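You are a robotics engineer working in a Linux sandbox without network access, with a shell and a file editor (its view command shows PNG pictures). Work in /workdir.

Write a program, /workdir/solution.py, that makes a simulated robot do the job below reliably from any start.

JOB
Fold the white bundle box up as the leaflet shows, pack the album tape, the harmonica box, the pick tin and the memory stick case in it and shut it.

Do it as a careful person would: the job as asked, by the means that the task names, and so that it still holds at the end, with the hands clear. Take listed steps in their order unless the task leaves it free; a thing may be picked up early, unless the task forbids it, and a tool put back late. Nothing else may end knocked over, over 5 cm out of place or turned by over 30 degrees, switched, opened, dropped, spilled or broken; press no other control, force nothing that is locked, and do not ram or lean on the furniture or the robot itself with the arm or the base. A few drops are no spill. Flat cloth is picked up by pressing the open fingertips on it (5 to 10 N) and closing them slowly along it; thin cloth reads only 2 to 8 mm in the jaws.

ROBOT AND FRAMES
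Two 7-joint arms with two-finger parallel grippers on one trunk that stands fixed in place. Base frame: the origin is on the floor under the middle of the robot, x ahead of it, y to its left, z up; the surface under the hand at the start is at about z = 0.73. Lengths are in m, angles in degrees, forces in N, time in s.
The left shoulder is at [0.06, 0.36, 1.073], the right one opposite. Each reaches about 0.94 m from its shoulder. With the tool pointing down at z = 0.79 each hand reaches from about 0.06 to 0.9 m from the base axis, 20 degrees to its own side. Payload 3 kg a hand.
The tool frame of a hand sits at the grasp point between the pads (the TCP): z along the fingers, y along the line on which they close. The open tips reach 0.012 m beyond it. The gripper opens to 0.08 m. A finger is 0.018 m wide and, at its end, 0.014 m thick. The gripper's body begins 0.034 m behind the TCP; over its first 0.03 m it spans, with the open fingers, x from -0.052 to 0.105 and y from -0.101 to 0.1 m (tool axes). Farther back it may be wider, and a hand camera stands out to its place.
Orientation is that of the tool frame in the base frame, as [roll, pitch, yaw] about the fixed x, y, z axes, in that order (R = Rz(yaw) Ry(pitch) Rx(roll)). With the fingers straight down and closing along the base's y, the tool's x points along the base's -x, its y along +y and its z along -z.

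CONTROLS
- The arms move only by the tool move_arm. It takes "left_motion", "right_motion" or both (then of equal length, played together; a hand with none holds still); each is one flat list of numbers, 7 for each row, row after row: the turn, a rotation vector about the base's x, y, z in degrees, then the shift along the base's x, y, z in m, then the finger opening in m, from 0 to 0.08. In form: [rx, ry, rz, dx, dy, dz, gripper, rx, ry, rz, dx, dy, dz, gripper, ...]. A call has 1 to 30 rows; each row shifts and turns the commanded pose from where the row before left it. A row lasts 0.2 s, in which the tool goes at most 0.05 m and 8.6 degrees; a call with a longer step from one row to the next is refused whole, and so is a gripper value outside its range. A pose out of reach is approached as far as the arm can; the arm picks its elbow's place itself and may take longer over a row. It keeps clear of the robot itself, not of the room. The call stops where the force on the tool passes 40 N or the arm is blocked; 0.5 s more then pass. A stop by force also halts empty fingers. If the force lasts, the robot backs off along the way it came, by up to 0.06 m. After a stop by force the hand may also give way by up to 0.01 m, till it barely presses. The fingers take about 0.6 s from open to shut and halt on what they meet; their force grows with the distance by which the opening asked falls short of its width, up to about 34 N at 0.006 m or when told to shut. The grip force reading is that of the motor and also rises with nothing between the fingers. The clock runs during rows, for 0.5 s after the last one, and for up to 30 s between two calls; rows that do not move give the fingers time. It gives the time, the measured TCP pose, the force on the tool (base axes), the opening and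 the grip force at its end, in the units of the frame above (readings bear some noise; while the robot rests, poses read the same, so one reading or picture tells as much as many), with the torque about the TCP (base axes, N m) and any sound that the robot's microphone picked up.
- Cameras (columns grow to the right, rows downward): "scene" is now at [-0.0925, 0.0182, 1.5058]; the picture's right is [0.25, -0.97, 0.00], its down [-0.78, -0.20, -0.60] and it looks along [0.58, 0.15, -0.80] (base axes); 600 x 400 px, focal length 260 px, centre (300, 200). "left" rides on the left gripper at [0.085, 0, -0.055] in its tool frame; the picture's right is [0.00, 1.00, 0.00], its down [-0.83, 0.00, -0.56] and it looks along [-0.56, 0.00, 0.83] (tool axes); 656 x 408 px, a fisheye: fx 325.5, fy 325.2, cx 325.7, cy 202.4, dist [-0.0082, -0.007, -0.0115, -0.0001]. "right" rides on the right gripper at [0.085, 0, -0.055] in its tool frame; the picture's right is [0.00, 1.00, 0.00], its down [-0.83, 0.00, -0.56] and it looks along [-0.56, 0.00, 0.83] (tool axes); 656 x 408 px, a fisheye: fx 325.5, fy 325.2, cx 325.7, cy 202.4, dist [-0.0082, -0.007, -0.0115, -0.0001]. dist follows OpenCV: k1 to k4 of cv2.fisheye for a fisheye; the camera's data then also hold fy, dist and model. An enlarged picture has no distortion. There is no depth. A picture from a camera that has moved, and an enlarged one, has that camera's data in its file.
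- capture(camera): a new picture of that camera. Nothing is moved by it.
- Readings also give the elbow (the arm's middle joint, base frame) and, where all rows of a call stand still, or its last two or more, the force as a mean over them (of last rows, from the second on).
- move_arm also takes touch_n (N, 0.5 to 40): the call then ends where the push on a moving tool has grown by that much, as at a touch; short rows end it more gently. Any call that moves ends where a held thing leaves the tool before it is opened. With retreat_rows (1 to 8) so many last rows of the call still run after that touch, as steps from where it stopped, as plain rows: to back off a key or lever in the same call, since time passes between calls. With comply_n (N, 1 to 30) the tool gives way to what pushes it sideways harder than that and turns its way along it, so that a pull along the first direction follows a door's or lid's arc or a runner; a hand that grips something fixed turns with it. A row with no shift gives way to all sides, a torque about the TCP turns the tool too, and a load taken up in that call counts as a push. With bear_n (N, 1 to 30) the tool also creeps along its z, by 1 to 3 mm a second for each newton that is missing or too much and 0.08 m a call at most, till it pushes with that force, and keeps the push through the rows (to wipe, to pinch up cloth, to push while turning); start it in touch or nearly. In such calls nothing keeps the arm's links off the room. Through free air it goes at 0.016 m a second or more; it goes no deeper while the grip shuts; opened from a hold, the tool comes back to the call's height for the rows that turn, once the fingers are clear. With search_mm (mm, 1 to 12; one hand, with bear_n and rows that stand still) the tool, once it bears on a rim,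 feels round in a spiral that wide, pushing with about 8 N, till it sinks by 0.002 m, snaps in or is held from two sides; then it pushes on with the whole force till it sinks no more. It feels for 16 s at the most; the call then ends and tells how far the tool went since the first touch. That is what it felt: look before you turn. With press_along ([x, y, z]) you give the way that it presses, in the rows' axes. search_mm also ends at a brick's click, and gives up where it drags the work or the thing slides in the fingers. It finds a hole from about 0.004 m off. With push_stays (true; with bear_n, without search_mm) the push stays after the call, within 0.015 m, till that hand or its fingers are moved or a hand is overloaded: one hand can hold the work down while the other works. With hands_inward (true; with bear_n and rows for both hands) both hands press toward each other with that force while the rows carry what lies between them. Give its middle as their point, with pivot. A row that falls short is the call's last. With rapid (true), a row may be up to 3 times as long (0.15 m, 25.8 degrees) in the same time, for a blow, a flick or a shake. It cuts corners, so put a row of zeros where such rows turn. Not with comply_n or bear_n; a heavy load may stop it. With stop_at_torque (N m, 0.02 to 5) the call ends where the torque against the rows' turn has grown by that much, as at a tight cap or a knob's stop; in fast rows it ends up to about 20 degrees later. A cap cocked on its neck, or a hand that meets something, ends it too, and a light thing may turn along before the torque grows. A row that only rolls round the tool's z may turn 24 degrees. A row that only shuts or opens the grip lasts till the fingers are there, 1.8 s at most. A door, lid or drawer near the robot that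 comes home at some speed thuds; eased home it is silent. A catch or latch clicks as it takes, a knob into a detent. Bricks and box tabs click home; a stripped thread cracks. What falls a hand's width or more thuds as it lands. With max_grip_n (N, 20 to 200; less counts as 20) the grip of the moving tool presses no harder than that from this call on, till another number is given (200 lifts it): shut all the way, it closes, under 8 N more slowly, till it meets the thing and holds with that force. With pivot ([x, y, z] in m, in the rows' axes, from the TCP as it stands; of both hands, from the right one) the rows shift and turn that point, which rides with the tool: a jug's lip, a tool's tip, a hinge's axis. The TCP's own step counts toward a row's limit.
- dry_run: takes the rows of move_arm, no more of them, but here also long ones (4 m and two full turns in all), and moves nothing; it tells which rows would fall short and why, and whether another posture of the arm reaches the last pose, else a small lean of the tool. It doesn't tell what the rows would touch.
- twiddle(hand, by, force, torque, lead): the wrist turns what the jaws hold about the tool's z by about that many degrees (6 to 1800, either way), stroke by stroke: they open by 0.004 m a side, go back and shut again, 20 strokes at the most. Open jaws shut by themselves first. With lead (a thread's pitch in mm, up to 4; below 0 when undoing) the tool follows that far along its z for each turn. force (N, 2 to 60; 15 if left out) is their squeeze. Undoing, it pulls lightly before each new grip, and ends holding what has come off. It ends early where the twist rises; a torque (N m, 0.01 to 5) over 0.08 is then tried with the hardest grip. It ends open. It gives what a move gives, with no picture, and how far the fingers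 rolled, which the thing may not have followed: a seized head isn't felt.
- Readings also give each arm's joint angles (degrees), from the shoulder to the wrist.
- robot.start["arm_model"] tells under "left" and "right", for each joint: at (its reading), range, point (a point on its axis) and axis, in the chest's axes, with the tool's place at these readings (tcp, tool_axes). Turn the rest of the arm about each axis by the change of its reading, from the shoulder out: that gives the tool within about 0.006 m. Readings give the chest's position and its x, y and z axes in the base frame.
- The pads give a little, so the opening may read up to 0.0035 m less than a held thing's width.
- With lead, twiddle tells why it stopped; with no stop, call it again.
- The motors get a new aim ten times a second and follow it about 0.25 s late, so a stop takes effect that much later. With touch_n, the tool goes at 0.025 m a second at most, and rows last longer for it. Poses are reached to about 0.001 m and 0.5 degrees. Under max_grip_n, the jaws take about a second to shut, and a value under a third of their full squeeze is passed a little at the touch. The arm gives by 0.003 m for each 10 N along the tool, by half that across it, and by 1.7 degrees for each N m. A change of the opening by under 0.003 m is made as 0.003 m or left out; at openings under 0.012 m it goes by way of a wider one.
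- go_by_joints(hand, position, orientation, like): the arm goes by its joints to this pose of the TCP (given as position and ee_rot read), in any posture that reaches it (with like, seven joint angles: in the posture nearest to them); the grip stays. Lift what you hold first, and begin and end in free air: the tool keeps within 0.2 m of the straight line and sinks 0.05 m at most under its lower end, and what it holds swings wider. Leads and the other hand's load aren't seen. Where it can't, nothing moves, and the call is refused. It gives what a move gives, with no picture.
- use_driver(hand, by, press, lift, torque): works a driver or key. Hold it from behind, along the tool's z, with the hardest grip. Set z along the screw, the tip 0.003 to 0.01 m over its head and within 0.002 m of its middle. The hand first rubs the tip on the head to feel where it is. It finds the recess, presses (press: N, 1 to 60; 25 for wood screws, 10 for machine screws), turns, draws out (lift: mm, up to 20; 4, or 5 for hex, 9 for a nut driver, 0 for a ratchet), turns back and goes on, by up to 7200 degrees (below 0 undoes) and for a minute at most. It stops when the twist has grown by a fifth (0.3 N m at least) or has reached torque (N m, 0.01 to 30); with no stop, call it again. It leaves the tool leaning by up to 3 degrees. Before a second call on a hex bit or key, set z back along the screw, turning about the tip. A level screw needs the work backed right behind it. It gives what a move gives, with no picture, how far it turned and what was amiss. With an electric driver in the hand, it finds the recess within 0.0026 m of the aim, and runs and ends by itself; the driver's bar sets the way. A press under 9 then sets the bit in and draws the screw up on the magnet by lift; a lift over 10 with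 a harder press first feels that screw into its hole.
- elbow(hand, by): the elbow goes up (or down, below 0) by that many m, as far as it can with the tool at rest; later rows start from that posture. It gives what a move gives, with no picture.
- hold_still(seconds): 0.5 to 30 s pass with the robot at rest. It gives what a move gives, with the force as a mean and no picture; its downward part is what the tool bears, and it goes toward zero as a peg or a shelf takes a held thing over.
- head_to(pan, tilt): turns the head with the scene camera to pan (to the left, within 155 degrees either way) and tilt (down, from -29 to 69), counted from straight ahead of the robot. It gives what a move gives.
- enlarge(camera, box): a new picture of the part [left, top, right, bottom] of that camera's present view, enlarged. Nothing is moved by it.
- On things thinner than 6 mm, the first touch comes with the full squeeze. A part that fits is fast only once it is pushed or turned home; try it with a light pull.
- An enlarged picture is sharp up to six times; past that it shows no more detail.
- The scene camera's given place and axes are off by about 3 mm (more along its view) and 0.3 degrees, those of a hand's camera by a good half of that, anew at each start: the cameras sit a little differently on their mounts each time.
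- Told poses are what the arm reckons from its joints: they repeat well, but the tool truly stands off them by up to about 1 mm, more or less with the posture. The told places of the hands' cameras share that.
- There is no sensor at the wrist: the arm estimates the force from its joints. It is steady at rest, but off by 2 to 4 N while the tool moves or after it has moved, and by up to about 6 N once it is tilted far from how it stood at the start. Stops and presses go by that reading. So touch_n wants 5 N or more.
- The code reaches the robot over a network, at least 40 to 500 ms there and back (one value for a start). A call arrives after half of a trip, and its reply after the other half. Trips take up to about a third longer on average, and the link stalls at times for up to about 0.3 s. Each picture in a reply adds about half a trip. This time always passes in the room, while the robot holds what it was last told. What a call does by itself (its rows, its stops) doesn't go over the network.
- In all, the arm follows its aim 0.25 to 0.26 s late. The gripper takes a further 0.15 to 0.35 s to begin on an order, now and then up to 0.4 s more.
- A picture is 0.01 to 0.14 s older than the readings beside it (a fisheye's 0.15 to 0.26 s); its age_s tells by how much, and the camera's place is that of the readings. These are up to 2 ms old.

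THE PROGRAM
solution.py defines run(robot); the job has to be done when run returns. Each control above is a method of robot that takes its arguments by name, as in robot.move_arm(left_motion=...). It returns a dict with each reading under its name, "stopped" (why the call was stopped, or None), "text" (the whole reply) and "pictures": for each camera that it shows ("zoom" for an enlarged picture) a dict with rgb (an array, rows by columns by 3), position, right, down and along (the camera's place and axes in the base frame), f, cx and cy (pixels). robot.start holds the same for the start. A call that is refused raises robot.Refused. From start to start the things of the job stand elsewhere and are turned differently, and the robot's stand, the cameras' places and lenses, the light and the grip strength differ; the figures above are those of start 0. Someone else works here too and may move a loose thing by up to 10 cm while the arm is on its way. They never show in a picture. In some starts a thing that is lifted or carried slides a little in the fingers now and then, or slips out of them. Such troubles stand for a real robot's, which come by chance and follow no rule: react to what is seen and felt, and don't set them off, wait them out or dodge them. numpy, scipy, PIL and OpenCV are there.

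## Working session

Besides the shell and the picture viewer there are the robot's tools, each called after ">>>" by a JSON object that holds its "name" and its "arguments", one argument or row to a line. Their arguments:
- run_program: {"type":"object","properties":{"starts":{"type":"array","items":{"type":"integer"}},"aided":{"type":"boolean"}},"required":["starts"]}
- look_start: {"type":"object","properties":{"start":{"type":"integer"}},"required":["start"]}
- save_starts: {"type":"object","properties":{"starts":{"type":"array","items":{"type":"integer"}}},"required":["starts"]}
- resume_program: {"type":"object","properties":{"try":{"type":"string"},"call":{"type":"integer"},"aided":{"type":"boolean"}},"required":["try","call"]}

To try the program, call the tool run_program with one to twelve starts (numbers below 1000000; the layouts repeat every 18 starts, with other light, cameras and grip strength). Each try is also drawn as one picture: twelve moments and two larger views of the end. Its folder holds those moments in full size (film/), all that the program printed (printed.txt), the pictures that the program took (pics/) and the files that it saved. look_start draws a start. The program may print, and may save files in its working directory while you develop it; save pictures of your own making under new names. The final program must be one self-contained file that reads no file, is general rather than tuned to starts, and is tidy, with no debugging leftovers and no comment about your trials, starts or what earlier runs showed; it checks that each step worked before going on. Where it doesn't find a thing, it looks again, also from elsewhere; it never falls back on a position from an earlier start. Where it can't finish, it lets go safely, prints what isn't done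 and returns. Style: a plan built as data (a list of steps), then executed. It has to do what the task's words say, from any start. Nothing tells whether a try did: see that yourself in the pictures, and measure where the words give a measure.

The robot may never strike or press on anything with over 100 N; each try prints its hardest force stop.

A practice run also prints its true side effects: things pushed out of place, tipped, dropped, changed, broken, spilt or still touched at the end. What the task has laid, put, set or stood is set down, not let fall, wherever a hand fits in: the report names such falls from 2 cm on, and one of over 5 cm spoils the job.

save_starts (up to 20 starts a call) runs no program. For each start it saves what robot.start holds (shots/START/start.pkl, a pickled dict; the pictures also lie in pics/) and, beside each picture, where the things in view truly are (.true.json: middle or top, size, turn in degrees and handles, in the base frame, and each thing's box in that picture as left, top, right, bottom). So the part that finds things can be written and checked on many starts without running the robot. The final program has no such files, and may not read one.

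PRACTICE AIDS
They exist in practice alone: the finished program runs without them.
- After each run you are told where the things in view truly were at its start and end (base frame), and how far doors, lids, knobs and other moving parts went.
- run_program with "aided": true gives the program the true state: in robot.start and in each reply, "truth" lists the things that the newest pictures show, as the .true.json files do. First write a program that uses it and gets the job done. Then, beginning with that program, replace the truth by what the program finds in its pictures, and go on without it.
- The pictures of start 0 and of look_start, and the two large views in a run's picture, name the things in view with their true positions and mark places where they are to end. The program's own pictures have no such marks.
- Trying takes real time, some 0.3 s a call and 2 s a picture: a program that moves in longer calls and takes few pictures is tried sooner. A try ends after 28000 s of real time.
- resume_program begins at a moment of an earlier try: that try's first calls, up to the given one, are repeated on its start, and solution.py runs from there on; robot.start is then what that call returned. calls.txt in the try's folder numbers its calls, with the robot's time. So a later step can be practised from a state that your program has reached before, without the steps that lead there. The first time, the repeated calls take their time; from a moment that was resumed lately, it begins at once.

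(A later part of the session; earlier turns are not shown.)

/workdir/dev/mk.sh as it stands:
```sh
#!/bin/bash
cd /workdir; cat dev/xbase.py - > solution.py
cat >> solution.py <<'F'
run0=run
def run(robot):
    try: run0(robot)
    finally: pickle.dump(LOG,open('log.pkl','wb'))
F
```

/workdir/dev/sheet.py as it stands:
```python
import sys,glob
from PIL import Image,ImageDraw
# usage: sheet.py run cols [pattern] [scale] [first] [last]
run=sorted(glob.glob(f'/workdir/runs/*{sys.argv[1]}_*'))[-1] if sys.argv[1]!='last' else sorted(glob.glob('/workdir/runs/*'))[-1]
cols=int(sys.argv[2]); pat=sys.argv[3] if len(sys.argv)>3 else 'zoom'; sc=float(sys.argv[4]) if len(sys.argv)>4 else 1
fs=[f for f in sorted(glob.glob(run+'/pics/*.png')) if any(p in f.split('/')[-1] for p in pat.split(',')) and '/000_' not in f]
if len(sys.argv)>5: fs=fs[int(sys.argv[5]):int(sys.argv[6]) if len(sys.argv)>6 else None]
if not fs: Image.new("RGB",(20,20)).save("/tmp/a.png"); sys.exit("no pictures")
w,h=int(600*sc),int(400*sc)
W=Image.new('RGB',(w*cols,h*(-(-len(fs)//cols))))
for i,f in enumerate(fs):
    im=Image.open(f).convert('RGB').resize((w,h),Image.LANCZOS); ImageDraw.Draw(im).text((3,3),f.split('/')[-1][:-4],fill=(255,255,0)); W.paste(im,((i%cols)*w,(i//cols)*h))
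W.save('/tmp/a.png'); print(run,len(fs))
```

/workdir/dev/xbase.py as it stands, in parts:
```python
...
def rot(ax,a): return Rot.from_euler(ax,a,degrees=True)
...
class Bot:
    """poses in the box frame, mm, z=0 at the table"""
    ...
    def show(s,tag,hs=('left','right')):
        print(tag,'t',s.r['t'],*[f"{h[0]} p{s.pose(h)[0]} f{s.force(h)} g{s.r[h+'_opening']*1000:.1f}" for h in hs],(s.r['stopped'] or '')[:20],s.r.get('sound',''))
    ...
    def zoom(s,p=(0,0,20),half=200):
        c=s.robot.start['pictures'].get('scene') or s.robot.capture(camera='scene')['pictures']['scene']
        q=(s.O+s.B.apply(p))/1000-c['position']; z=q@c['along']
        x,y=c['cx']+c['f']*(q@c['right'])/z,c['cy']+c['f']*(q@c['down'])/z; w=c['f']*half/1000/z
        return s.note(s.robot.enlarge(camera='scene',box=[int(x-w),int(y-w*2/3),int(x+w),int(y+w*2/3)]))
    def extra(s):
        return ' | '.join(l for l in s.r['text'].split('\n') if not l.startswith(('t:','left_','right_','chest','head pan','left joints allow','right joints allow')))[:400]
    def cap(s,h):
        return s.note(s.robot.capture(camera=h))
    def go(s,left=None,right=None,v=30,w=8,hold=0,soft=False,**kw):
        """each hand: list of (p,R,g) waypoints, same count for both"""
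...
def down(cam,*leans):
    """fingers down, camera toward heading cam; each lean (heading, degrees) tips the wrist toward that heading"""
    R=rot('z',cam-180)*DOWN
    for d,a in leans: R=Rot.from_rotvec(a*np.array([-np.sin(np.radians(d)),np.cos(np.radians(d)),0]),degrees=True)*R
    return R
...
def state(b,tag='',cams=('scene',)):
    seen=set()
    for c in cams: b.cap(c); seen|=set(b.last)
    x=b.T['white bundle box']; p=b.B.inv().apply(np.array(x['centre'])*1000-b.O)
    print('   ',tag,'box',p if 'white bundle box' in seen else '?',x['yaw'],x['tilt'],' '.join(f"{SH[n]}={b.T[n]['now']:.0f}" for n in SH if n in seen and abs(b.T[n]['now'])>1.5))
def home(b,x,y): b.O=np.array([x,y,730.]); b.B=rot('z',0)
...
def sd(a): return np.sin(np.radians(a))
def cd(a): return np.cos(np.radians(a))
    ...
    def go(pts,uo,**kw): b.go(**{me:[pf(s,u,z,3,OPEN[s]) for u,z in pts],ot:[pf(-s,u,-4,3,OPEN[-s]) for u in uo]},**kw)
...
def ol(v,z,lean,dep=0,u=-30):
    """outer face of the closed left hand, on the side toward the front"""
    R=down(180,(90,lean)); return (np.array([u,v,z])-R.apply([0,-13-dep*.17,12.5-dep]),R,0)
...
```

View /tmp/a.png

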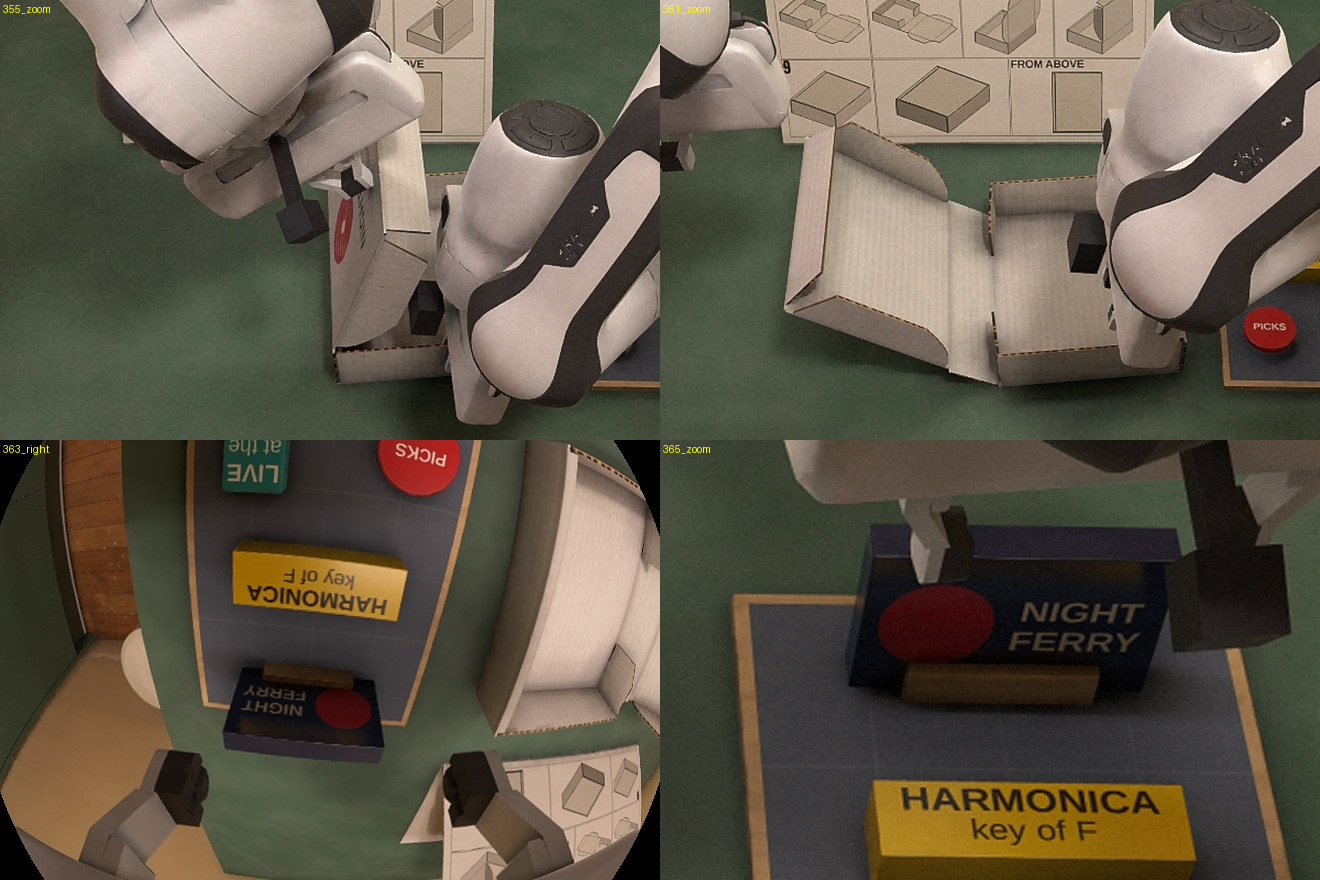

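```bash
cd /workdir; cat >> dev/xbase.py <<'F'
def item(b,name):
    t=b.T[name]; p=b.B.inv().apply(np.array(t['centre'])*1000-b.O); return p,t['yaw']-b.B.as_euler('xyz',degrees=True)[2]
def camfor(long_axis):
    return (long_axis-140)%180+140
def items(b,tag=''):
    print('   ',tag,*[f"{n.split()[-1]} {item(b,n)[0]} y{item(b,n)[1]:.0f} t{b.T[n]['tilt']}" for n in('album tape','harmonica box','pick tin','memory stick case') if n in b.last])
def ff(v,z,lean,g,u):
    R=down(180,(270,lean)); return (np.array([u,v,z])-R.apply([0,-g/2,12.5]),R,g)
F
dev/mk.sh <<'F'
def run(robot):
    b=Bot(robot); home(b,498,9); b.B=rot('z',5); b.g={'left':0,'right':80}
    b.cap('right'); b.cap('scene'); items(b); print(b.T['album tape'],b.T['pick tin'])
    p,y=item(b,'album tape'); R=down(camfor(y)); top=9+69
    b.go(right=[((p[0],p[1],150),R,45),((p[0],p[1],top-20+12.5),R,45)]); b.go(right=[(None,None,10)],hold=3); b.show('grip',('right',))
    b.go(right=[((p[0],p[1],140),R,10)],v=15,carrying=True)
    U=-39; vf=17
    def lay(h,lean,g=10):
        R=down(180,(270,lean)); return (np.array([U,vf,3+h])-R.apply([0,-8.5,12.5+49]),R,g)
    b.go(right=[lay(70,0),lay(12,21)],carrying=True); b.go(right=[lay(-.5,21)],v=4,hold=1,carrying=True); b.show('set',('right',)); b.cap('right'); items(b)
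    b.go(right=[lay(0,21,30),lay(0,21,50),lay(0,21,78)],hold=1); b.cap('right'); items(b,'open')
    for w in((-44,20,8),(-50,14,3),(-57,12,-2)):
        b.go(right=[ff(*w,80,U)],v=5,w=3); b.show(str(w),('right',)); b.cap('right'); items(b)
    b.go(right=[((U,-18,24),down(180),66)],hold=3); b.show('centre',('right',))
    b.go(right=[((U,-18,24),down(180),77)],hold=1); b.go(right=[((U,-18,110),down(180),77)]); b.cap('right'); items(b)
    for name,w,off,tz,goal,cam in(('harmonica box',34,0,12,(-39,55),180),('pick tin',50,None,8,(48,50),205),('memory stick case',38,90,8,(58,-28),180)):
        p,y=item(b,name); R=down(200 if off is None else camfor(y+off)); z=9+tz+12.5
        b.go(right=[((p[0],p[1],110),R,w+22),((p[0],p[1],z+15),R,w+22)]); b.go(right=[((p[0],p[1],z),R,w+22)],v=8); b.go(right=[(None,None,w-8)],hold=3); b.show('grip',('right',))
        Q=down(cam)
        b.go(right=[((p[0],p[1],95),R,w-8),((*goal,95),Q,w-8),((*goal,z+6),Q,w-8)],v=25,carrying=True); b.go(right=[((*goal,z-6),Q,w-8)],v=4,hold=1,carrying=True); b.show('set',('right',))
        b.go(right=[(None,None,w+6)],hold=2); b.go(right=[((*goal,110),Q,w+6)],v=15); b.cap('right'); items(b)
    b.go(right=[((0,-60,200),down(180),80)]); state(b,'',('right','scene')); items(b); b.zoom((0,0,20),150)
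F
```

```text
(no output)
```

>>> {"name": "resume_program", "arguments": {
  "try": "073_start13",
  "call": 302,
  "aided": true
}}

```text
start 13: the program ran to its end; ended at 521 s after 49 calls; force stops 0; side effects: none; picture: runs/074_start13/film.png
truly, at the start (base frame, m): white bundle box middle [0.508, 0.153, 0.731], turned 32.0 degrees; album tape middle [0.606, -0.227, 0.773], turned -92.0 degrees; white bundle box inside top [0.507, 0.154, 0.733], turned 32.0 degrees; harmonica box middle [0.516, -0.224, 0.751], turned -92.0 degrees; pick tin middle [0.432, -0.172, 0.748], turned -92.0 degrees; memory stick case middle [0.43, -0.267, 0.747], turned -92.0 degrees; white bundle box right side middle [0.621, 0.222, 0.731], turned to 0.0 degrees (shut 90.0, open 0.0); white bundle box right back ear middle [0.562, 0.317, 0.731], turned to 0.0 degrees (shut 90.0, open 0.0); box leaflet middle [0.804, 0.138, 0.863], turned -90.0 degrees; white bundle box right front ear middle [0.68, 0.127, 0.731], turned to -0.0 degrees (shut 90.0, open 0.0); white bundle box back wall middle [0.449, 0.249, 0.731], turned to -0.0 degrees (shut 90.0, open 0.0); white bundle box front wall middle [0.567, 0.057, 0.731], turned to -0.0 degrees (shut 90.0, open 0.0); white bundle box wall top middle [0.582, 0.033, 0.731], turned to -0.0 degrees (shut 90.0, open 0.0); white bundle box right lid wing middle [0.495, 0.406, 0.731], turned to 0.0 degrees (shut 90.0, open 0.0); bundle goods board middle [0.511, -0.224, 0.742], turned -92.0 degrees; white bundle box inner wall middle [0.597, 0.009, 0.731], turned to -0.0 degrees (shut 90.0, open 0.0)
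truly, at the end (base frame, m): white bundle box middle [0.496, 0.009, 0.731], turned 6.0 degrees; album tape middle [0.458, -0.003, 0.741], turned -173.0 degrees; white bundle box inside top [0.496, 0.011, 0.733], turned 6.0 degrees; harmonica box middle [0.45, 0.063, 0.745], turned -175.0 degrees; pick tin middle [0.541, 0.066, 0.742], turned -87.0 degrees; memory stick case middle [0.559, -0.01, 0.741], turned -85.0 degrees; white bundle box wall top middle [0.504, -0.074, 0.783], turned to 83.4 degrees (shut 90.0, open 0.0); white bundle box lid flap middle [0.469, 0.282, 0.828], turned to 101.9 degrees (shut 90.0, open 0.0); white bundle box inner wall middle [0.504, -0.07, 0.758], turned to 95.7 degrees (shut 90.0, open 0.0); white bundle box front wall middle [0.504, -0.077, 0.757], turned to 89.5 degrees (shut 90.0, open 0.0); white bundle box left front ear middle [0.428, -0.081, 0.757], turned to 89.6 degrees (shut 90.0, open 0.0); white bundle box right side middle [0.602, 0.02, 0.757], turned to 88.9 degrees (shut 90.0, open 0.0); white bundle box left side middle [0.39, -0.001, 0.757], turned to 91.0 degrees (shut 90.0, open 0.0); white bundle box left lid wing middle [0.373, 0.204, 0.799], turned to 86.6 degrees (shut 90.0, open 0.0); white bundle box lid middle [0.475, 0.219, 0.779], turned to 3.9 degrees (shut 90.0, open 0.0); white bundle box right back ear middle [0.566, 0.102, 0.758], turned to 86.2 degrees (shut 90.0, open 0.0)
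truly, parts that move: white bundle box right side turns from 90 (shut) to 0 (open) degrees: 0 at the start, 0 to 89 on the way, 88.9 at the end; white bundle box right back ear turns from 90 (shut) to 0 (open) degrees: 0 at the start, 0 to 90 on the way, 86.2 at the end; white bundle box right front ear turns from 90 (shut) to 0 (open) degrees: -0 at the start, -0 to -0 on the way, -0 at the end; white bundle box back wall turns from 90 (shut) to 0 (open) degrees: -0 at the start, -3.4 to 90.5 on the way, 18.7 at the end; white bundle box front wall turns from 90 (shut) to 0 (open) degrees: -0 at the start, -0 to 89.5 on the way, 89.5 at the end; white bundle box wall top turns from 90 (shut) to 0 (open) degrees: -0 at the start, -0 to 83.4 on the way, 83.4 at the end; white bundle box right lid wing turns from 90 (shut) to 0 (open) degrees: 0 at the start, 0 to 92.2 on the way, 92.1 at the end; white bundle box inner wall turns from 90 (shut) to 0 (open) degrees: -0 at the start, -0 to 95.7 on the way, 95.7 at the end
0.017], 'yaw': -92.0, 'tilt': 90, 'foot_top_z': [0.739, 0.808]} {'name': 'pick tin', 'centre': [0.432, -0.172, 0.748], 'size': [0.05, 0.05, 0.018], 'yaw': -92.0, 'tilt': 0, 'foot_top_z': [0.739, 0.757]}
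grip t 446.5 r p[  87.3 -244.3   70. ] f[-0.9 -0.7  0.4] g16.8  
set t 453.6 r p[-39.1   3.2  62.4] f[-2.  -1.1  0.5] g16.8  
     tape [-40.9  14.6  38. ] y-180 t68 box [  -2.4 -233.7   21. ] y-97 t0 tin [ -81.5 -174.6   18. ] y-97 t0 case [ -91.8 -269.    17. ] y-97 t0
    open tape [-40.2  -0.5  33. ] y-180 t43 box [  -2.4 -233.7   21. ] y-97 t0 tin [ -81.5 -174.6   18. ] y-97 t0 case [ -91.8 -269.    17. ] y-97 t0
(-44, 20, 8) t 458.4 r p[-39.5  -5.2  37.3] f[-1.3 -0.6  0.8] g78.0  
     tape [-40.6   6.6  11. ] y-179 t0 box [  -2.4 -233.7   21. ] y-97 t0 tin [ -81.5 -174.6   18. ] y-97 t0 case [ -91.8 -269.    17. ] y-97 t0
(-50, 14, 3) t 460.1 r p[-39.3  -9.6  29. ] f[-0.9 -0.3  2.2] g78.0  
     tape [-40.6   6.6  11. ] y-179 t0 box [  -2.4 -233.7   21. ] y-97 t0 tin [ -81.5 -174.6   18. ] y-97 t0 case [ -91.8 -269.    17. ] y-97 t0
(-57, 12, -2) t 461.6 r p[-37.9 -10.7  31.4] f[-3.1  5.1 15.9] g78.4  
     tape [-38.7   5.4  11. ] y-179 t0 box [  -2.4 -233.7   21. ] y-97 t0 tin [ -81.5 -174.6   18. ] y-97 t0 case [ -91.8 -269.    17. ] y-97 t0
centre t 463.4 r p[-36.9 -15.7  30.7] f[ 1.1  0.6 12.9] g66.5  
     tape [-38.6  -5.7  11. ] y-179 t0 box [  -2.4 -233.7   21. ] y-97 t0 tin [ -81.5 -174.6   18. ] y-97 t0 case [ -91.8 -269.    17. ] y-97 t0
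grip t 473.7 r p[  -2.5 -231.8   33. ] f[-0.1 -1.6 -0.1] g33.4  
set t 479.9 r p[-38.6  56.5  31.3] f[-2.8 -1.5  9.1] g33.4  
     tape [-40.9  -8.5  11. ] y-178 t0 box [-43.1  58.   15. ] y-180 t0 tin [ -81.5 -174.6   18. ] y-97 t0 case [ -91.8 -269.    17. ] y-97 t0
grip t 491.1 r p[ -81.3 -173.    29.7] f[-0.8 -2.1  2.1] g48.5  
set t 497.0 r p[48.8 51.7 23.8] f[-0.3 -0.5 -0.5] g48.5  
     tape [-40.9  -8.5  11. ] y-178 t0 box [-43.1  58.   15. ] y-180 t0 tin [47.8 53.  12. ] y-92 t0 case [ -91.8 -269.    17. ] y-97 t0
grip t 507.8 r p[ -91.6 -266.5   29.1] f[ 0.5 -0.2  1.1] g37.0  
set t 513.8 r p[ 59.2 -25.9  23.4] f[-0.1 -0.2 -1.6] g37.0  
     tape [-40.9  -8.5  11. ] y-178 t0 box [-43.1  58.   15. ] y-180 t0 tin [47.8 53.  12. ] y-92 t0 case [ 59.1 -24.2  11. ] y-90 t0
     box [-2.   0.2  1. ] 6.0 0 ls=91 rs=89 lbe=85 rbe=86 fw=90 wt=83 iw=96 lid=4 lw=87 flap=102
     tape [-40.9  -8.5  11. ] y-178 t0 box [-43.1  58.   15. ] y-180 t0 tin [47.8 53.  12. ] y-92 t0 case [ 59.1 -24.2  11. ] y-90 t0
```

```bash
cd /workdir; ls runs/074_start13/pics | tail -n 30 | grep png | tr '\n' ' '; python3 dev/sheet.py 074 3 right,zoom 0.75 -12; tail -n 52 runs/074_start13/calls.txt | tr '\n' ';'
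```

```text
365_right.png 366_scene.png 372_right.png 374_right.png 376_right.png 378_right.png 380_right.png 385_right.png 393_right.png 402_right.png 411_right.png 413_right.png 414_scene.png 415_scene.png 416_zoom.png /workdir/runs/074_start13 12
300 436.4 s capture;301 436.7 s enlarge;302 440.0 s move_arm;303 440.2 s capture;304 440.6 s capture;305 444.2 s move_arm;306 446.5 s move_arm;307 448.3 s move_arm;308 451.9 s move_arm;309 453.6 s move_arm;310 453.9 s capture;311 456.1 s move_arm;312 456.3 s capture;313 458.4 s move_arm;314 458.6 s capture;315 460.1 s move_arm;316 460.3 s capture;317 461.6 s move_arm;318 461.8 s capture;319 463.4 s move_arm;320 465.4 s move_arm;321 466.8 s move_arm;322 467.0 s capture;323 470.6 s move_arm;324 471.8 s move_arm;325 473.7 s move_arm;326 478.2 s move_arm;327 479.9 s move_arm;328 482.3 s move_arm;329 484.2 s move_arm;330 484.4 s capture;331 487.7 s move_arm;332 488.8 s move_arm;333 491.1 s move_arm;334 495.2 s move_arm;335 497.0 s move_arm;336 498.7 s move_arm;337 500.6 s move_arm;338 500.9 s capture;339 504.7 s move_arm;340 505.9 s move_arm;341 507.8 s move_arm;342 512.1 s move_arm;343 513.8 s move_arm;344 515.6 s move_arm;345 517.5 s move_arm;346 517.7 s capture;347 519.4 s move_arm;348 519.6 s capture;349 520.0 s capture;350 520.3 s capture;351 520.6 s enlarge;
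```

View /tmp/a.png

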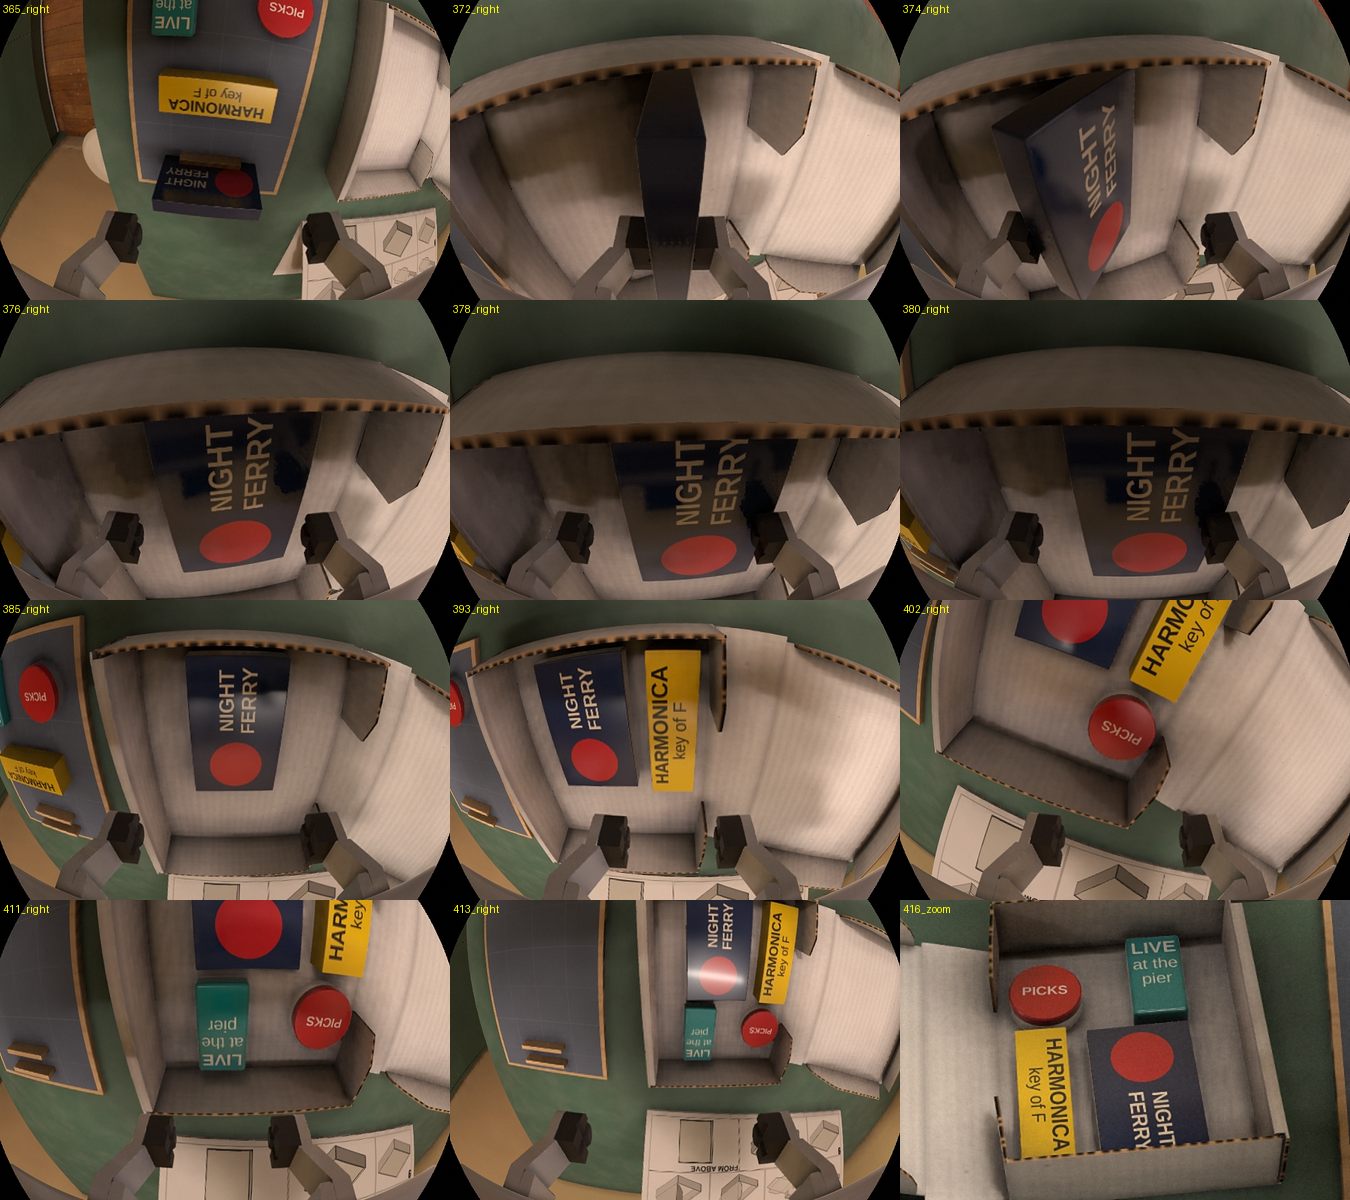

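```bash
cd /workdir; cat >> dev/xbase.py <<'F'
def sg(z,g,v=-50,lean=28): return (np.array([-106.5,v,z]),down(270,(270,lean)),g)
def lidp(ph,s=145,u=0,n=0):
    lean=min(33,90-ph+3); R=down(180,(90,lean)); c=-13 if lean<90-ph else 0
    p=np.array([u,86.5-s*sd(ph)+(1.5-n)*cd(ph),52.5+s*cd(ph)+(1.5-n)*sd(ph)])
    return (p-R.apply([0,c,12.5]),R,0)
F
dev/mk.sh <<'F'
def run(robot):
    b=Bot(robot); home(b,496,9); b.B=rot('z',6); b.g={'left':0,'right':80}
    b.go(right=[sg(110,24),sg(110,24),sg(44,24)],left=[ol(330,200,20,22,0),ol(330,70,33,22,0),ol(325,70,33,22,0)]); b.go(right=[sg(44,0)],hold=3); b.go(right=[sg(40,0)]); b.show('grip')
    b.go(left=[ol(86.5+215*cd(a),1.5+215*sd(a),33,22,0) for a in(20,35,50,65,80,90,100)],v=14,hold=1); b.show('up'); state(b,'',('left','scene'))
    for ph in(30,42):
        b.go(left=[lidp(ph)],v=10); b.show(f'{ph}'); state(b,'',('left','scene'))
    b.zoom((0,0,60),200)
    b.go(right=[sg(42,20)],hold=2); b.go(right=[sg(80,20,-80),(np.array([-130,-230,130]),down(270,(270,20)),20)],v=15); state(b,'off',('left','scene','right'))
    for ph in(55,65,72,78,84,88,90):
        b.go(left=[lidp(ph,n=0 if ph<90 else 4)],v=6,w=4); b.show(f'{ph}',('left',)); state(b,'',('left','scene','right')); print('   ',b.extra())
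        if ph in(72,90): b.zoom((0,0,60),160)
    b.robot.hold_still(seconds=3)
    for ph in(85,75,60,45):
        b.go(left=[lidp(ph)],v=8,w=4); state(b,f'rel{ph}',('left','scene'))
    b.go(left=[(np.array([0,100,250]),down(180),0)]); state(b,'end',('left','scene')); b.zoom((0,0,60),160)
F
```

```text
(no output)
```

>>> {"name": "resume_program", "arguments": {
  "try": "074_start13",
  "call": 351,
  "aided": true
}}

```text
start 13: the program ran to its end; ended at 583 s after 69 calls; force stops 0; side effects: none; picture: runs/075_start13/film.png
truly, at the start (base frame, m): white bundle box middle [0.508, 0.153, 0.731], turned 32.0 degrees; album tape middle [0.606, -0.227, 0.773], turned -92.0 degrees; white bundle box inside top [0.507, 0.154, 0.733], turned 32.0 degrees; harmonica box middle [0.516, -0.224, 0.751], turned -92.0 degrees; pick tin middle [0.432, -0.172, 0.748], turned -92.0 degrees; memory stick case middle [0.43, -0.267, 0.747], turned -92.0 degrees; white bundle box right side middle [0.621, 0.222, 0.731], turned to 0.0 degrees (shut 90.0, open 0.0); white bundle box right back ear middle [0.562, 0.317, 0.731], turned to 0.0 degrees (shut 90.0, open 0.0); box leaflet middle [0.804, 0.138, 0.863], turned -90.0 degrees; white bundle box right front ear middle [0.68, 0.127, 0.731], turned to -0.0 degrees (shut 90.0, open 0.0); white bundle box back wall middle [0.449, 0.249, 0.731], turned to -0.0 degrees (shut 90.0, open 0.0); white bundle box front wall middle [0.567, 0.057, 0.731], turned to -0.0 degrees (shut 90.0, open 0.0); white bundle box wall top middle [0.582, 0.033, 0.731], turned to -0.0 degrees (shut 90.0, open 0.0); white bundle box right lid wing middle [0.495, 0.406, 0.731], turned to 0.0 degrees (shut 90.0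, open 0.0); bundle goods board middle [0.511, -0.224, 0.742], turned -92.0 degrees; white bundle box inner wall middle [0.597, 0.009, 0.731], turned to -0.0 degrees (shut 90.0, open 0.0)
truly, at the end (base frame, m): white bundle box middle [0.496, 0.0, 0.731], turned 5.0 degrees; album tape middle [0.458, -0.013, 0.741], turned -174.0 degrees; harmonica box middle [0.451, 0.054, 0.745], turned -175.0 degrees; pick tin middle [0.542, 0.056, 0.742], turned -88.0 degrees; white bundle box lid middle [0.493, 0.025, 0.827], turned to 63.3 degrees (shut 90.0, open 0.0); bundle goods board middle [0.511, -0.224, 0.742], turned -92.0 degrees; white bundle box wall top middle [0.503, -0.083, 0.783], turned to 83.4 degrees (shut 90.0, open 0.0); white bundle box lid flap middle [0.5, -0.051, 0.853], turned to 101.4 degrees (shut 90.0, open 0.0); white bundle box front wall middle [0.503, -0.086, 0.757], turned to 89.5 degrees (shut 90.0, open 0.0); white bundle box inner wall middle [0.503, -0.079, 0.758], turned to 95.7 degrees (shut 90.0, open 0.0); white bundle box right lid wing middle [0.595, 0.02, 0.813], turned to 92.0 degrees (shut 90.0, open 0.0); white bundle box left lid wing middle [0.392, 0.002, 0.813], turned to 88.0 degrees (shut 90.0, open 0.0); white bundle box back wall middle [0.488, 0.089, 0.757], turned to 83.0 degrees (shut 90.0, open 0.0); white bundle box right back ear middle [0.566, 0.09, 0.757], turned to 89.1 degrees (shut 90.0, open 0.0); white bundle box left back ear middle [0.41, 0.076, 0.757], turned to 89.2 degrees (shut 90.0, open 0.0); white bundle box left side middle [0.39, -0.01, 0.757], turned to 90.0 degrees (shut 90.0, open 0.0)
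truly, parts that move: white bundle box right side turns from 90 (shut) to 0 (open) degrees: 0 at the start, 0 to 89.4 on the way, 89.4 at the end; white bundle box right back ear turns from 90 (shut) to 0 (open) degrees: 0 at the start, 0 to 90 on the way, 89.1 at the end; white bundle box right front ear turns from 90 (shut) to 0 (open) degrees: -0 at the start, -0 to -0 on the way, -0 at the end; white bundle box back wall turns from 90 (shut) to 0 (open) degrees: -0 at the start, -0 to 90.5 on the way, 83 at the end; white bundle box front wall turns from 90 (shut) to 0 (open) degrees: -0 at the start, -0 to 89.5 on the way, 89.5 at the end; white bundle box wall top turns from 90 (shut) to 0 (open) degrees: -0 at the start, -0 to 83.4 on the way, 83.4 at the end; white bundle box right lid wing turns from 90 (shut) to 0 (open) degrees: 0 at the start, 0 to 92.1 on the way, 92 at the end; white bundle box inner wall turns from 90 (shut) to 0 (open) degrees: -0 at the start, -0 to 95.7 on the way, 95.7 at the end
7.6  -50.3   44.4] f[-1.7 -1.3  9. ] g2.5  
     box [-0.9  1.1  1. ] 6.0 0 ls=90 lfe=90 lbe=90 fw=90 wt=83 iw=96 lid=18 lw=87 rw=92 flap=102
30 t 537.3 l p[ -0.3  33.2 182.8] f[3.2 4.8 0.8] g0.0 r p[-107.5  -50.4   44.4] f[-4.6 -2.3 12.6] g2.5  
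     box [-0.9  1.1  1. ] 6.0 0 ls=90 lfe=90 lbe=90 fw=90 wt=83 iw=96 lid=29 lw=87 rw=92 flap=102
42 t 539.6 l p[  0.4   9.7 166.4] f[2.6 5.7 3.1] g0.0 r p[-107.4  -50.6   44.3] f[-2.7 -2.6  8.6] g2.5  
     box [-1.   0.1  1. ] 6.0 0 ls=90 lfe=90 lbe=90 fw=90 wt=83 iw=96 lid=40 lw=86 rw=92 flap=102
    off box [-1.   0.1  1. ] 5.0 0 ls=90 rs=89 rbe=90 fw=90 wt=83 iw=96 bw=90 lid=41 lw=87 rw=92 flap=102
55 t 549.0 l p[ -0.2 -13.3 141.1] f[4.1 1.7 1.1] g0.0  
     box [-1.   0.1  1. ] 5.0 0 ls=90 rs=89 rbe=90 fw=90 wt=83 iw=96 bw=90 lid=54 lw=88 rw=92 flap=102
    stops so far: 1, the hardest at 42 N
65 t 551.7 l p[ -0.  -37.5 127.1] f[2.7 0.6 1.7] g0.0  
     box [-0.9 -9.   1. ] 5.0 0 ls=90 rs=89 rbe=90 fw=90 wt=83 iw=96 bw=90 lid=62 lw=88 rw=92 flap=102
    stops so far: 1, the hardest at 42 N
72 t 554.1 l p[ -0.4 -45.6 111. ] f[0.2 3.9 0.3] g0.0  
     box [-0.9 -9.   1. ] 5.0 0 ls=90 rs=89 lbe=90 rbe=90 fw=90 wt=83 iw=96 bw=90 lid=70 lw=88 rw=92 flap=102
    stops so far: 1, the hardest at 42 N
78 t 557.3 l p[  0.4 -50.9  97.2] f[2.1 1.9 1.6] g0.0  
     box [-0.9 -9.   1. ] 5.0 0 ls=90 rs=89 lbe=90 fw=90 wt=83 iw=96 bw=90 lid=76 lw=88 rw=92 flap=102
    stops so far: 1, the hardest at 42 N
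84 t 559.7 l p[ -0.3 -54.9  82.4] f[2.4 3.7 2. ] g0.0  
     box [-0.9 -9.   1. ] 5.0 0 ls=90 rs=89 lbe=90 fw=90 wt=83 iw=96 bw=90 lid=83 lw=88 flap=102
    stops so far: 1, the hardest at 42 N
88 t 561.8 l p[  0.1 -57.   72.4] f[1.3 1.4 1.7] g0.0  
     box [-0.9 -9.   1. ] 5.0 0 ls=90 rs=89 lbe=90 fw=90 wt=83 iw=96 bw=90 lid=87 lw=88 flap=102
    stops so far: 1, the hardest at 42 N
90 t 564.0 l p[ -0.1 -57.6  62.7] f[2.  3.  0.1] g0.0  
     box [-0.9 -9.   1. ] 5.0 0 ls=90 rs=89 lfe=90 lbe=90 fw=90 wt=83 iw=96 bw=90 lid=91 lw=88 flap=102
    stops so far: 1, the hardest at 42 N
    rel85 box ? 5.0 0 ls=90 rs=89 fw=90 wt=83 iw=96 bw=88 lid=87 lw=88 flap=101
    rel75 box ? 5.0 0 ls=90 rs=89 fw=90 wt=83 iw=96 bw=86 lid=78 lw=88 flap=101
    rel60 box [-0.9 -9.   1. ] 5.0 0 ls=90 rs=89 fw=90 wt=83 iw=96 bw=84 lid=66 lw=88 flap=101
    rel45 box [-0.9 -9.   1. ] 5.0 0 ls=90 rs=89 lbe=89 fw=90 wt=83 iw=96 bw=83 lid=64 lw=88 flap=101
    end box [-0.9 -9.   1. ] 5.0 0 ls=90 rs=89 fw=90 wt=83 iw=96 bw=83 lid=63 lw=88 flap=101
```

```bash
cd /workdir; python3 dev/sheet.py 075 2 zoom 1.1 -4; tail -n 72 runs/075_start13/calls.txt | grep -v capture | tr '\n' ';'
```

```text
/workdir/runs/075_start13 4
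351 520.6 s enlarge;352 525.5 s move_arm;353 527.6 s move_arm;354 528.6 s move_arm;355 535.3 s move_arm;358 537.3 s move_arm;361 539.6 s move_arm;365 540.8 s enlarge;366 542.3 s move_arm;367 546.0 s move_arm;371 549.0 s move_arm;375 551.7 s move_arm;379 554.1 s move_arm;384 555.7 s enlarge;385 557.3 s move_arm;389 559.7 s move_arm;393 561.8 s move_arm;397 564.0 s move_arm;402 565.6 s enlarge;403 569.5 s hold_still;404 570.8 s move_arm;407 573.0 s move_arm;410 575.6 s move_arm;413 578.2 s move_arm;416 581.4 s move_arm;420 582.6 s enlarge;
```

View /tmp/a.png

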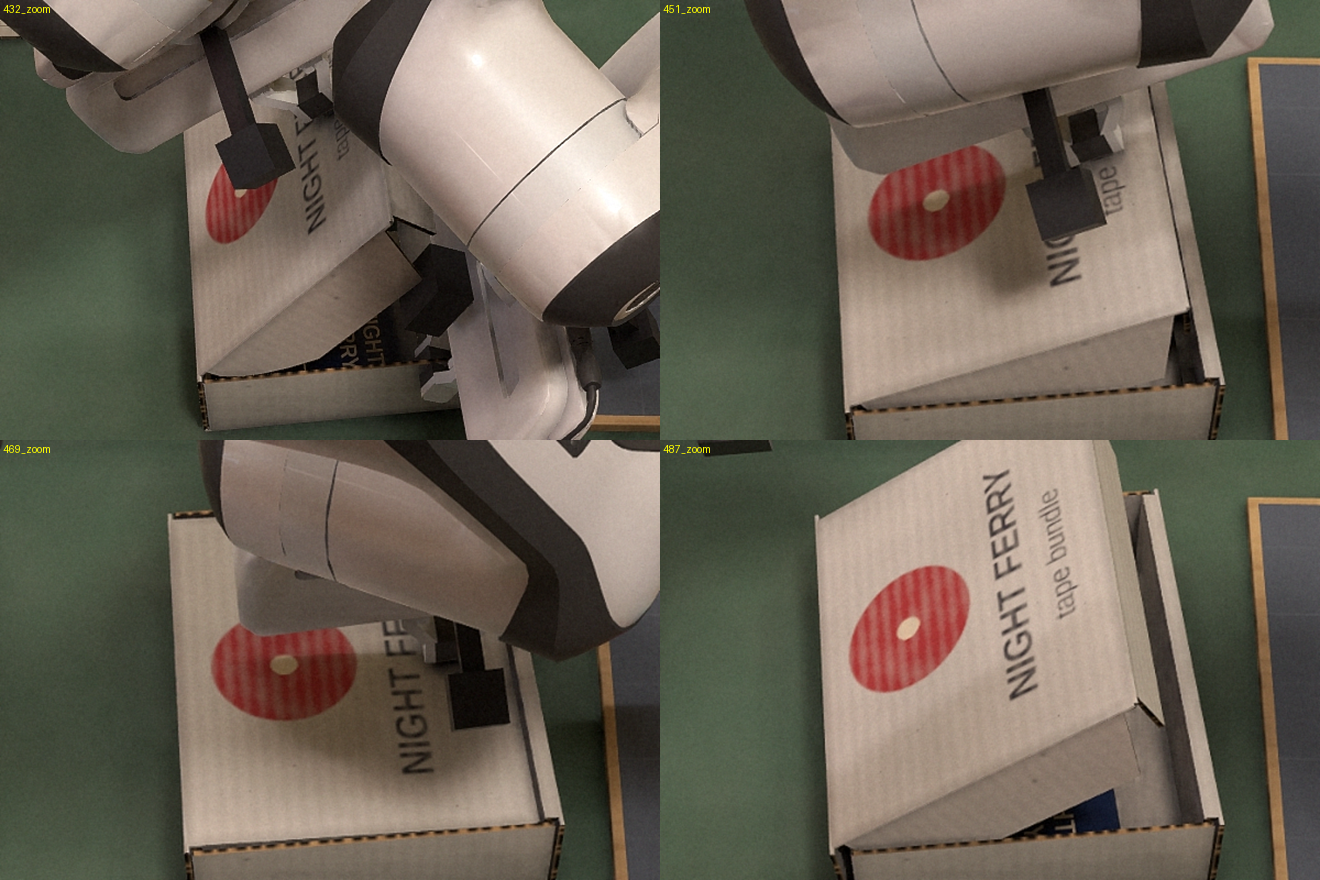

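```bash
cd /workdir; for r in 072 071 070; do echo == $r; awk '/^def run\(robot\)/{c++} c==1' runs/${r}_start13/solution.py | head -30; done | head -60; cat runs/072_start13/printed.txt | cut -c1-170; tail -n 45 runs/072_start13/calls.txt | tr '\n' ';'
```

```text
== 072
def run(robot):
    b=Bot(robot); home(b,558,216.5); b.B=rot('z',34.3); b.g={'left':30,'right':30}
    b.go(right=[(np.array([-150,200,130]),None,30),sidegrip(130,30),sidegrip(40,30)],left=[(np.array([130,230,150]),None,30)])
    b.go(right=[sidegrip(40,0)],hold=2); slide2(b,500,10,5); b.frame()
    D=16
    b.go(left=[fl(330,150,0,80,D),fl(373,130,35,80,D),fl(373,22,35,80,D)]); print(b.r['left_joint angles'],b.r['right_joint angles'])
    b.go(right=[sidegrip(40,0,6)],w=1.5,hold=1); b.show('tilt'); state(b,'',('left','right'))
    b.go(left=[fl(343,22,35,80,D)],v=10)
    b.go(right=[sidegrip(40,0,0),sidegrip(36,0)],w=1.5,v=2,hold=1); b.show('down'); state(b,'',('left',))
    E=lambda th,zh,lean,g: fl(300+43*cd(th),zh+43*sd(th),lean,g,D)
    b.go(left=[E(*w) for w in((0,22,35,30),(20,16,32,16),(45,8,26,8),(70,1,20,0))],v=5,w=4,hold=1); b.show('70'); state(b,'',('left',))
    b.go(left=[E(*w) for w in((90,1,0,0),(113,1,-23,0))],v=5,w=4,hold=1); b.show('113'); state(b,'',('left',))
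    def rim(th,r,g,N=0):
        v,z=300.5+r*cd(th)+(1.5-N)*sd(th),1.5+r*sd(th)-(1.5-N)*cd(th)
        return fl(v,z,-np.degrees(np.arcsin(max(0,z-5)/g)),g,0)
    for w in((113,27,55,2),(135,28,55,4),(160,29,55,4)):
        b.go(left=[rim(*w)],v=4,w=4,hold=1); b.show(f'{w}'); state(b,'',('left',))
    b.go(left=[fl(271,0,3,55,0)],v=3,hold=25); b.show('pressed'); state(b,'',('left',))
    b.go(left=[fl(273,17,0,55,0),fl(286,34,0,60,0),fl(300,50,0,60,0),fl(320,80,10,40,0)],v=8); state(b,'rel',('left',))
    b.zoom((0,250,20),220)
    b.go(left=[ol(335,70,38,22),ol(335,48,38,22)],right=[sidegrip(36,0),sidegrip(40,0,8)],w=2,hold=1); b.show('tilt'); state(b,'',('left','right'))
    b.go(left=[ol(298,45,38,22)],v=10)
    b.go(right=[sidegrip(40,0,0),sidegrip(35,0)],w=1.5,v=2,hold=1); b.show('down'); state(b,'',('left',))
    for A in((20,35,50),(65,80),(90,),(100,)):
        b.go(left=[ol(86.5+215*cd(a),1.5+215*sd(a),38,22) for a in A],v=12,hold=1); b.show(f'{A}'); state(b,'',('left','right'))
    b.zoom((0,80,120),300)
    b.go(left=[ol(86.5+215*cd(a),1.5+215*sd(a),38,22) for a in(80,60,45)]+[ol(300,160,38,22)],v=15); state(b,'rel',('left','right'))
    b.zoom((0,80,120),300)
run0=run
== 071
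def run(robot):
    b=Bot(robot); home(b,558,216.5); b.B=rot('z',34.3); b.g={'left':30,'right':30}
    b.go(right=[(np.array([-150,200,130]),None,30),sidegrip(130,30),sidegrip(40,30)],left=[(np.array([130,230,150]),None,30)])
    b.go(right=[sidegrip(40,0)],hold=2); slide2(b,500,10,5); b.frame()
    D=16
    b.go(left=[fl(330,150,0,80,D),fl(373,130,35,80,D),fl(373,22,35,80,D)]); print(b.r['left_joint angles'],b.r['right_joint angles'])
    b.go(right=[sidegrip(40,0,6)],w=1.5,hold=1); b.show('tilt'); state(b,'',('left','right'))
    b.go(left=[fl(343,22,35,80,D)],v=10)
    b.go(right=[sidegrip(40,0,0),sidegrip(36,0)],w=1.5,v=2,hold=1); b.show('down'); state(b,'',('left',))
    E=lambda th,zh,lean,g: fl(300+43*cd(th),zh+43*sd(th),lean,g,D)
    b.go(left=[E(*w) for w in((0,22,35,30),(20,16,32,16),(45,8,26,8),(70,1,20,0))],v=5,w=4,hold=1); b.show('70'); state(b,'',('left',))
    b.go(left=[E(*w) for w in((90,1,0,0),(113,1,-23,0))],v=5,w=4,hold=1); b.show('113'); state(b,'',('left',))
    def rim(th,r,g,N=0):
        v,z=300.5+r*cd(th)+(1.5-N)*sd(th),1.5+r*sd(th)-(1.5-N)*cd(th)
        return fl(v,z,-np.degrees(np.arcsin(max(0,z-5)/g)),g,0)
    for w in((113,27,55,2),(135,28,55,4),(160,29,55,4)):
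        b.go(left=[rim(*w)],v=4,w=4,hold=1); b.show(f'{w}'); state(b,'',('left',))
    b.go(left=[fl(271,0,3,55,0)],v=3,hold=25); b.show('pressed'); state(b,'',('left',))
    b.go(left=[fl(273,17,0,55,0),fl(286,34,0,60,0),fl(300,50,0,60,0),fl(320,80,10,40,0)],v=8); state(b,'rel',('left',))
    b.zoom((0,250,20),220)
    b.go(left=[ol(335,70,38,22),ol(335,48,38,22)],right=[sidegrip(36,0),sidegrip(40,0,8)],w=2,hold=1); b.show('tilt'); state(b,'',('left','right'))
    b.go(left=[ol(298,45,38,22)],v=10)
    b.go(right=[sidegrip(40,0,0),sidegrip(35,0)],w=1.5,v=2,hold=1); b.show('down'); state(b,'',('left',))
    for A in((20,35,50),(65,80),(90,),(100,)):
        b.go(left=[ol(86.5+215*cd(a),1.5+215*sd(a),38,22) for a in A],v=12,hold=1); b.show(f'{A}'); state(b,'',('left','right'))
    b.zoom((0,80,120),300)
    b.go(left=[ol(86.5+215*cd(a),1.5+215*sd(a),38,22) for a in(80,60,45)]+[ol(300,160,38,22)],v=15); state(b,'rel',('left','right'))
    b.zoom((0,80,120),300)
== 070
    slid box [0. 0. 2.] 5.0 0 ls=90 rs=89 lbe=86 rbe=86 fw=90 wt=83 iw=96 lw=87 rw=92
[-2.4, 19.0, -2.9, 148.2, 73.4, 37.7, -68.9] [14.0, 27.9, 24.4, 143.9, -12.3, 4.4, -47.7]
tilt t 370.8 l p[-29.4 338.1  41.4] f[4.1 2.4 0.5] g80.0 r p[-105.   -29.6   47.2] f[ 1.9 -1.4  0.4] g2.5  
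     box [ 1.  -0.1 10. ] 5.0 6 ls=90 rfe=90 lbe=86 rbe=86 fw=90 wt=83 iw=96 bw=-2 lw=87 rw=92
down t 375.1 l p[-29.1 308.1  41.8] f[3.1 3.  1.4] g80.0 r p[-105.1  -25.    41. ] f[-0.8 -2.3  8.3] g2.5  
     box [ 1.  -0.1  1. ] 5.0 0 ls=90 rfe=90 lbe=86 rbe=86 fw=90 wt=83 iw=96 bw=3 lid=3 lw=87 rw=92
  (left the tool, row 12 )
70 t 380.4 l p[-29.6 313.9  38.6] f[ 3.3  2.9 -0.6] g2.3 r p[-105.3  -24.6   40.9] f[-2.6 -2.4 14.3] g2.5  
     box [1.1 0.9 2. ] 5.0 0 ls=90 rs=89 rfe=90 lbe=86 rbe=86 fw=90 wt=83 iw=96 lw=87 rw=92 flap=68
113 t 383.9 l p[-30.  285.8  37.6] f[ 0.5  6.7 -1.7] g2.3 r p[-105.6  -24.8   40.8] f[-4.1 -1.9 16.9] g2.5  
     box [0. 0. 2.] 5.0 0 ls=90 rs=89 lbe=86 rbe=86 fw=90 wt=83 iw=96 lw=87 rw=92 flap=113
(113, 27, 55, 2) t 386.5 l p[-30.3 262.7  29. ] f[ 1.3 13.8  6.4] g53.4 r p[-105.8  -26.    40.9] f[-2.7 -5.5 12.5] g2.5  
     box [-0.1 -1.   1. ] 5.0 0 ls=90 rs=89 lbe=86 rbe=86 fw=90 wt=83 iw=96 lw=87 rw=92 flap=110
(135, 28, 55, 4) t 388.4 l p[-30.3 249.6  25.5] f[1.6 9.1 2.3] g54.7 r p[-105.8  -26.1   40.8] f[-3.8 -6.8 14.8] g2.5  
     box [-0.1 -1.   1. ] 5.0 0 ls=90 rs=89 lbe=86 rbe=86 fw=90 wt=83 iw=96 lw=87 rw=92 flap=138
(160, 29, 55, 4) t 390.3 l p[-30.6 244.1  20.3] f[1.5 4.4 0.7] g55.0 r p[-105.8  -26.    40.8] f[-3.6 -5.  15.4] g2.5  
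     box [-0.1 -1.   1. ] 5.0 0 ls=90 rs=89 rfe=90 lbe=86 rbe=86 fw=90 wt=83 iw=96 lw=87 rw=92 flap=164
pressed t 396.8 l p[-30.1 243.7  19.6] f[-1.3  4.1 16.3] g54.7 r p[-105.8  -25.9   40.7] f[-3.7 -4.6 15.3] g2.5  
     box [-0.1 -1.   1. ] 5.0 0 ls=90 rs=89 rfe=90 lbe=86 rbe=86 fw=90 wt=83 iw=96 lw=87 rw=92 flap=172
    rel box [0. 0. 1.] 5.0 0 ls=90 rfe=90 lbe=86 rbe=86 fw=90 wt=83 iw=96 lw=87 rw=92 flap=102
tilt t 406.2 l p[-30.  341.3  30.4] f[4.4 0.4 1.7] g0.0 r p[-106.2  -31.6   48.5] f[-2.1 -0.8 -0.3] g2.5  
     box [-0.1 -1.  13. ] 5.0 7 ls=90 rs=89 lbe=86 rbe=86 fw=90 wt=83 iw=96 bw=-2 lw=87 rw=92 flap=102
STOP stopped in row 4 (left hand): the force on the tool passed its limit at 40 N (the readings
stop t 408.6 l p[-30.5 313.9  28.7] f[1.8 2.9 0.8] g0.0 r p[-106.5  -31.2   48.7] f[-2.4 -1.2 -1. ] g2.5 stopped in row 4 (le 
  ANG stop [0.5, 0.009, 0.743] 5.0 7 {'ls': 89.8, 'lf': 101.8, 'ld': -0.7, 'lbe': 85.7, 'iw': 95.7, 'wt': 83.4, 'fw': 89.5, 'llw': 86.7, 'rlw': 92.2, 'bw': -1.8, 'rbe': 8
233 340.5 s move_arm;234 340.7 s capture;235 341.1 s capture;236 343.5 s move_arm;237 343.7 s capture;238 344.1 s capture;239 348.5 s move_arm;240 348.8 s capture;241 349.1 s capture;242 352.0 s move_arm;243 352.2 s capture;244 352.5 s capture;245 357.0 s move_arm;246 359.5 s move_arm;247 364.5 s move_arm;248 364.7 s capture;249 368.8 s move_arm;250 370.8 s move_arm;251 371.0 s capture;252 371.4 s capture;253 373.0 s move_arm;254 375.1 s move_arm;255 375.4 s capture;256 379.2 s move_arm;257 380.4 s move_arm;258 380.6 s capture;259 383.9 s move_arm;260 384.1 s capture;261 386.5 s move_arm;262 386.8 s capture;263 388.4 s move_arm;264 388.6 s capture;265 390.3 s move_arm;266 390.5 s capture;267 396.8 s move_arm;268 397.0 s capture;269 400.6 s move_arm;270 400.9 s capture;271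 401.2 s capture;272 401.6 s enlarge;273 406.2 s move_arm;274 406.4 s capture;275 406.8 s capture;276 408.6 s move_arm;277 408.8 s capture;awk: fatal: cannot open file `runs/070_start13/solution.py' for reading: No such file or directory
```

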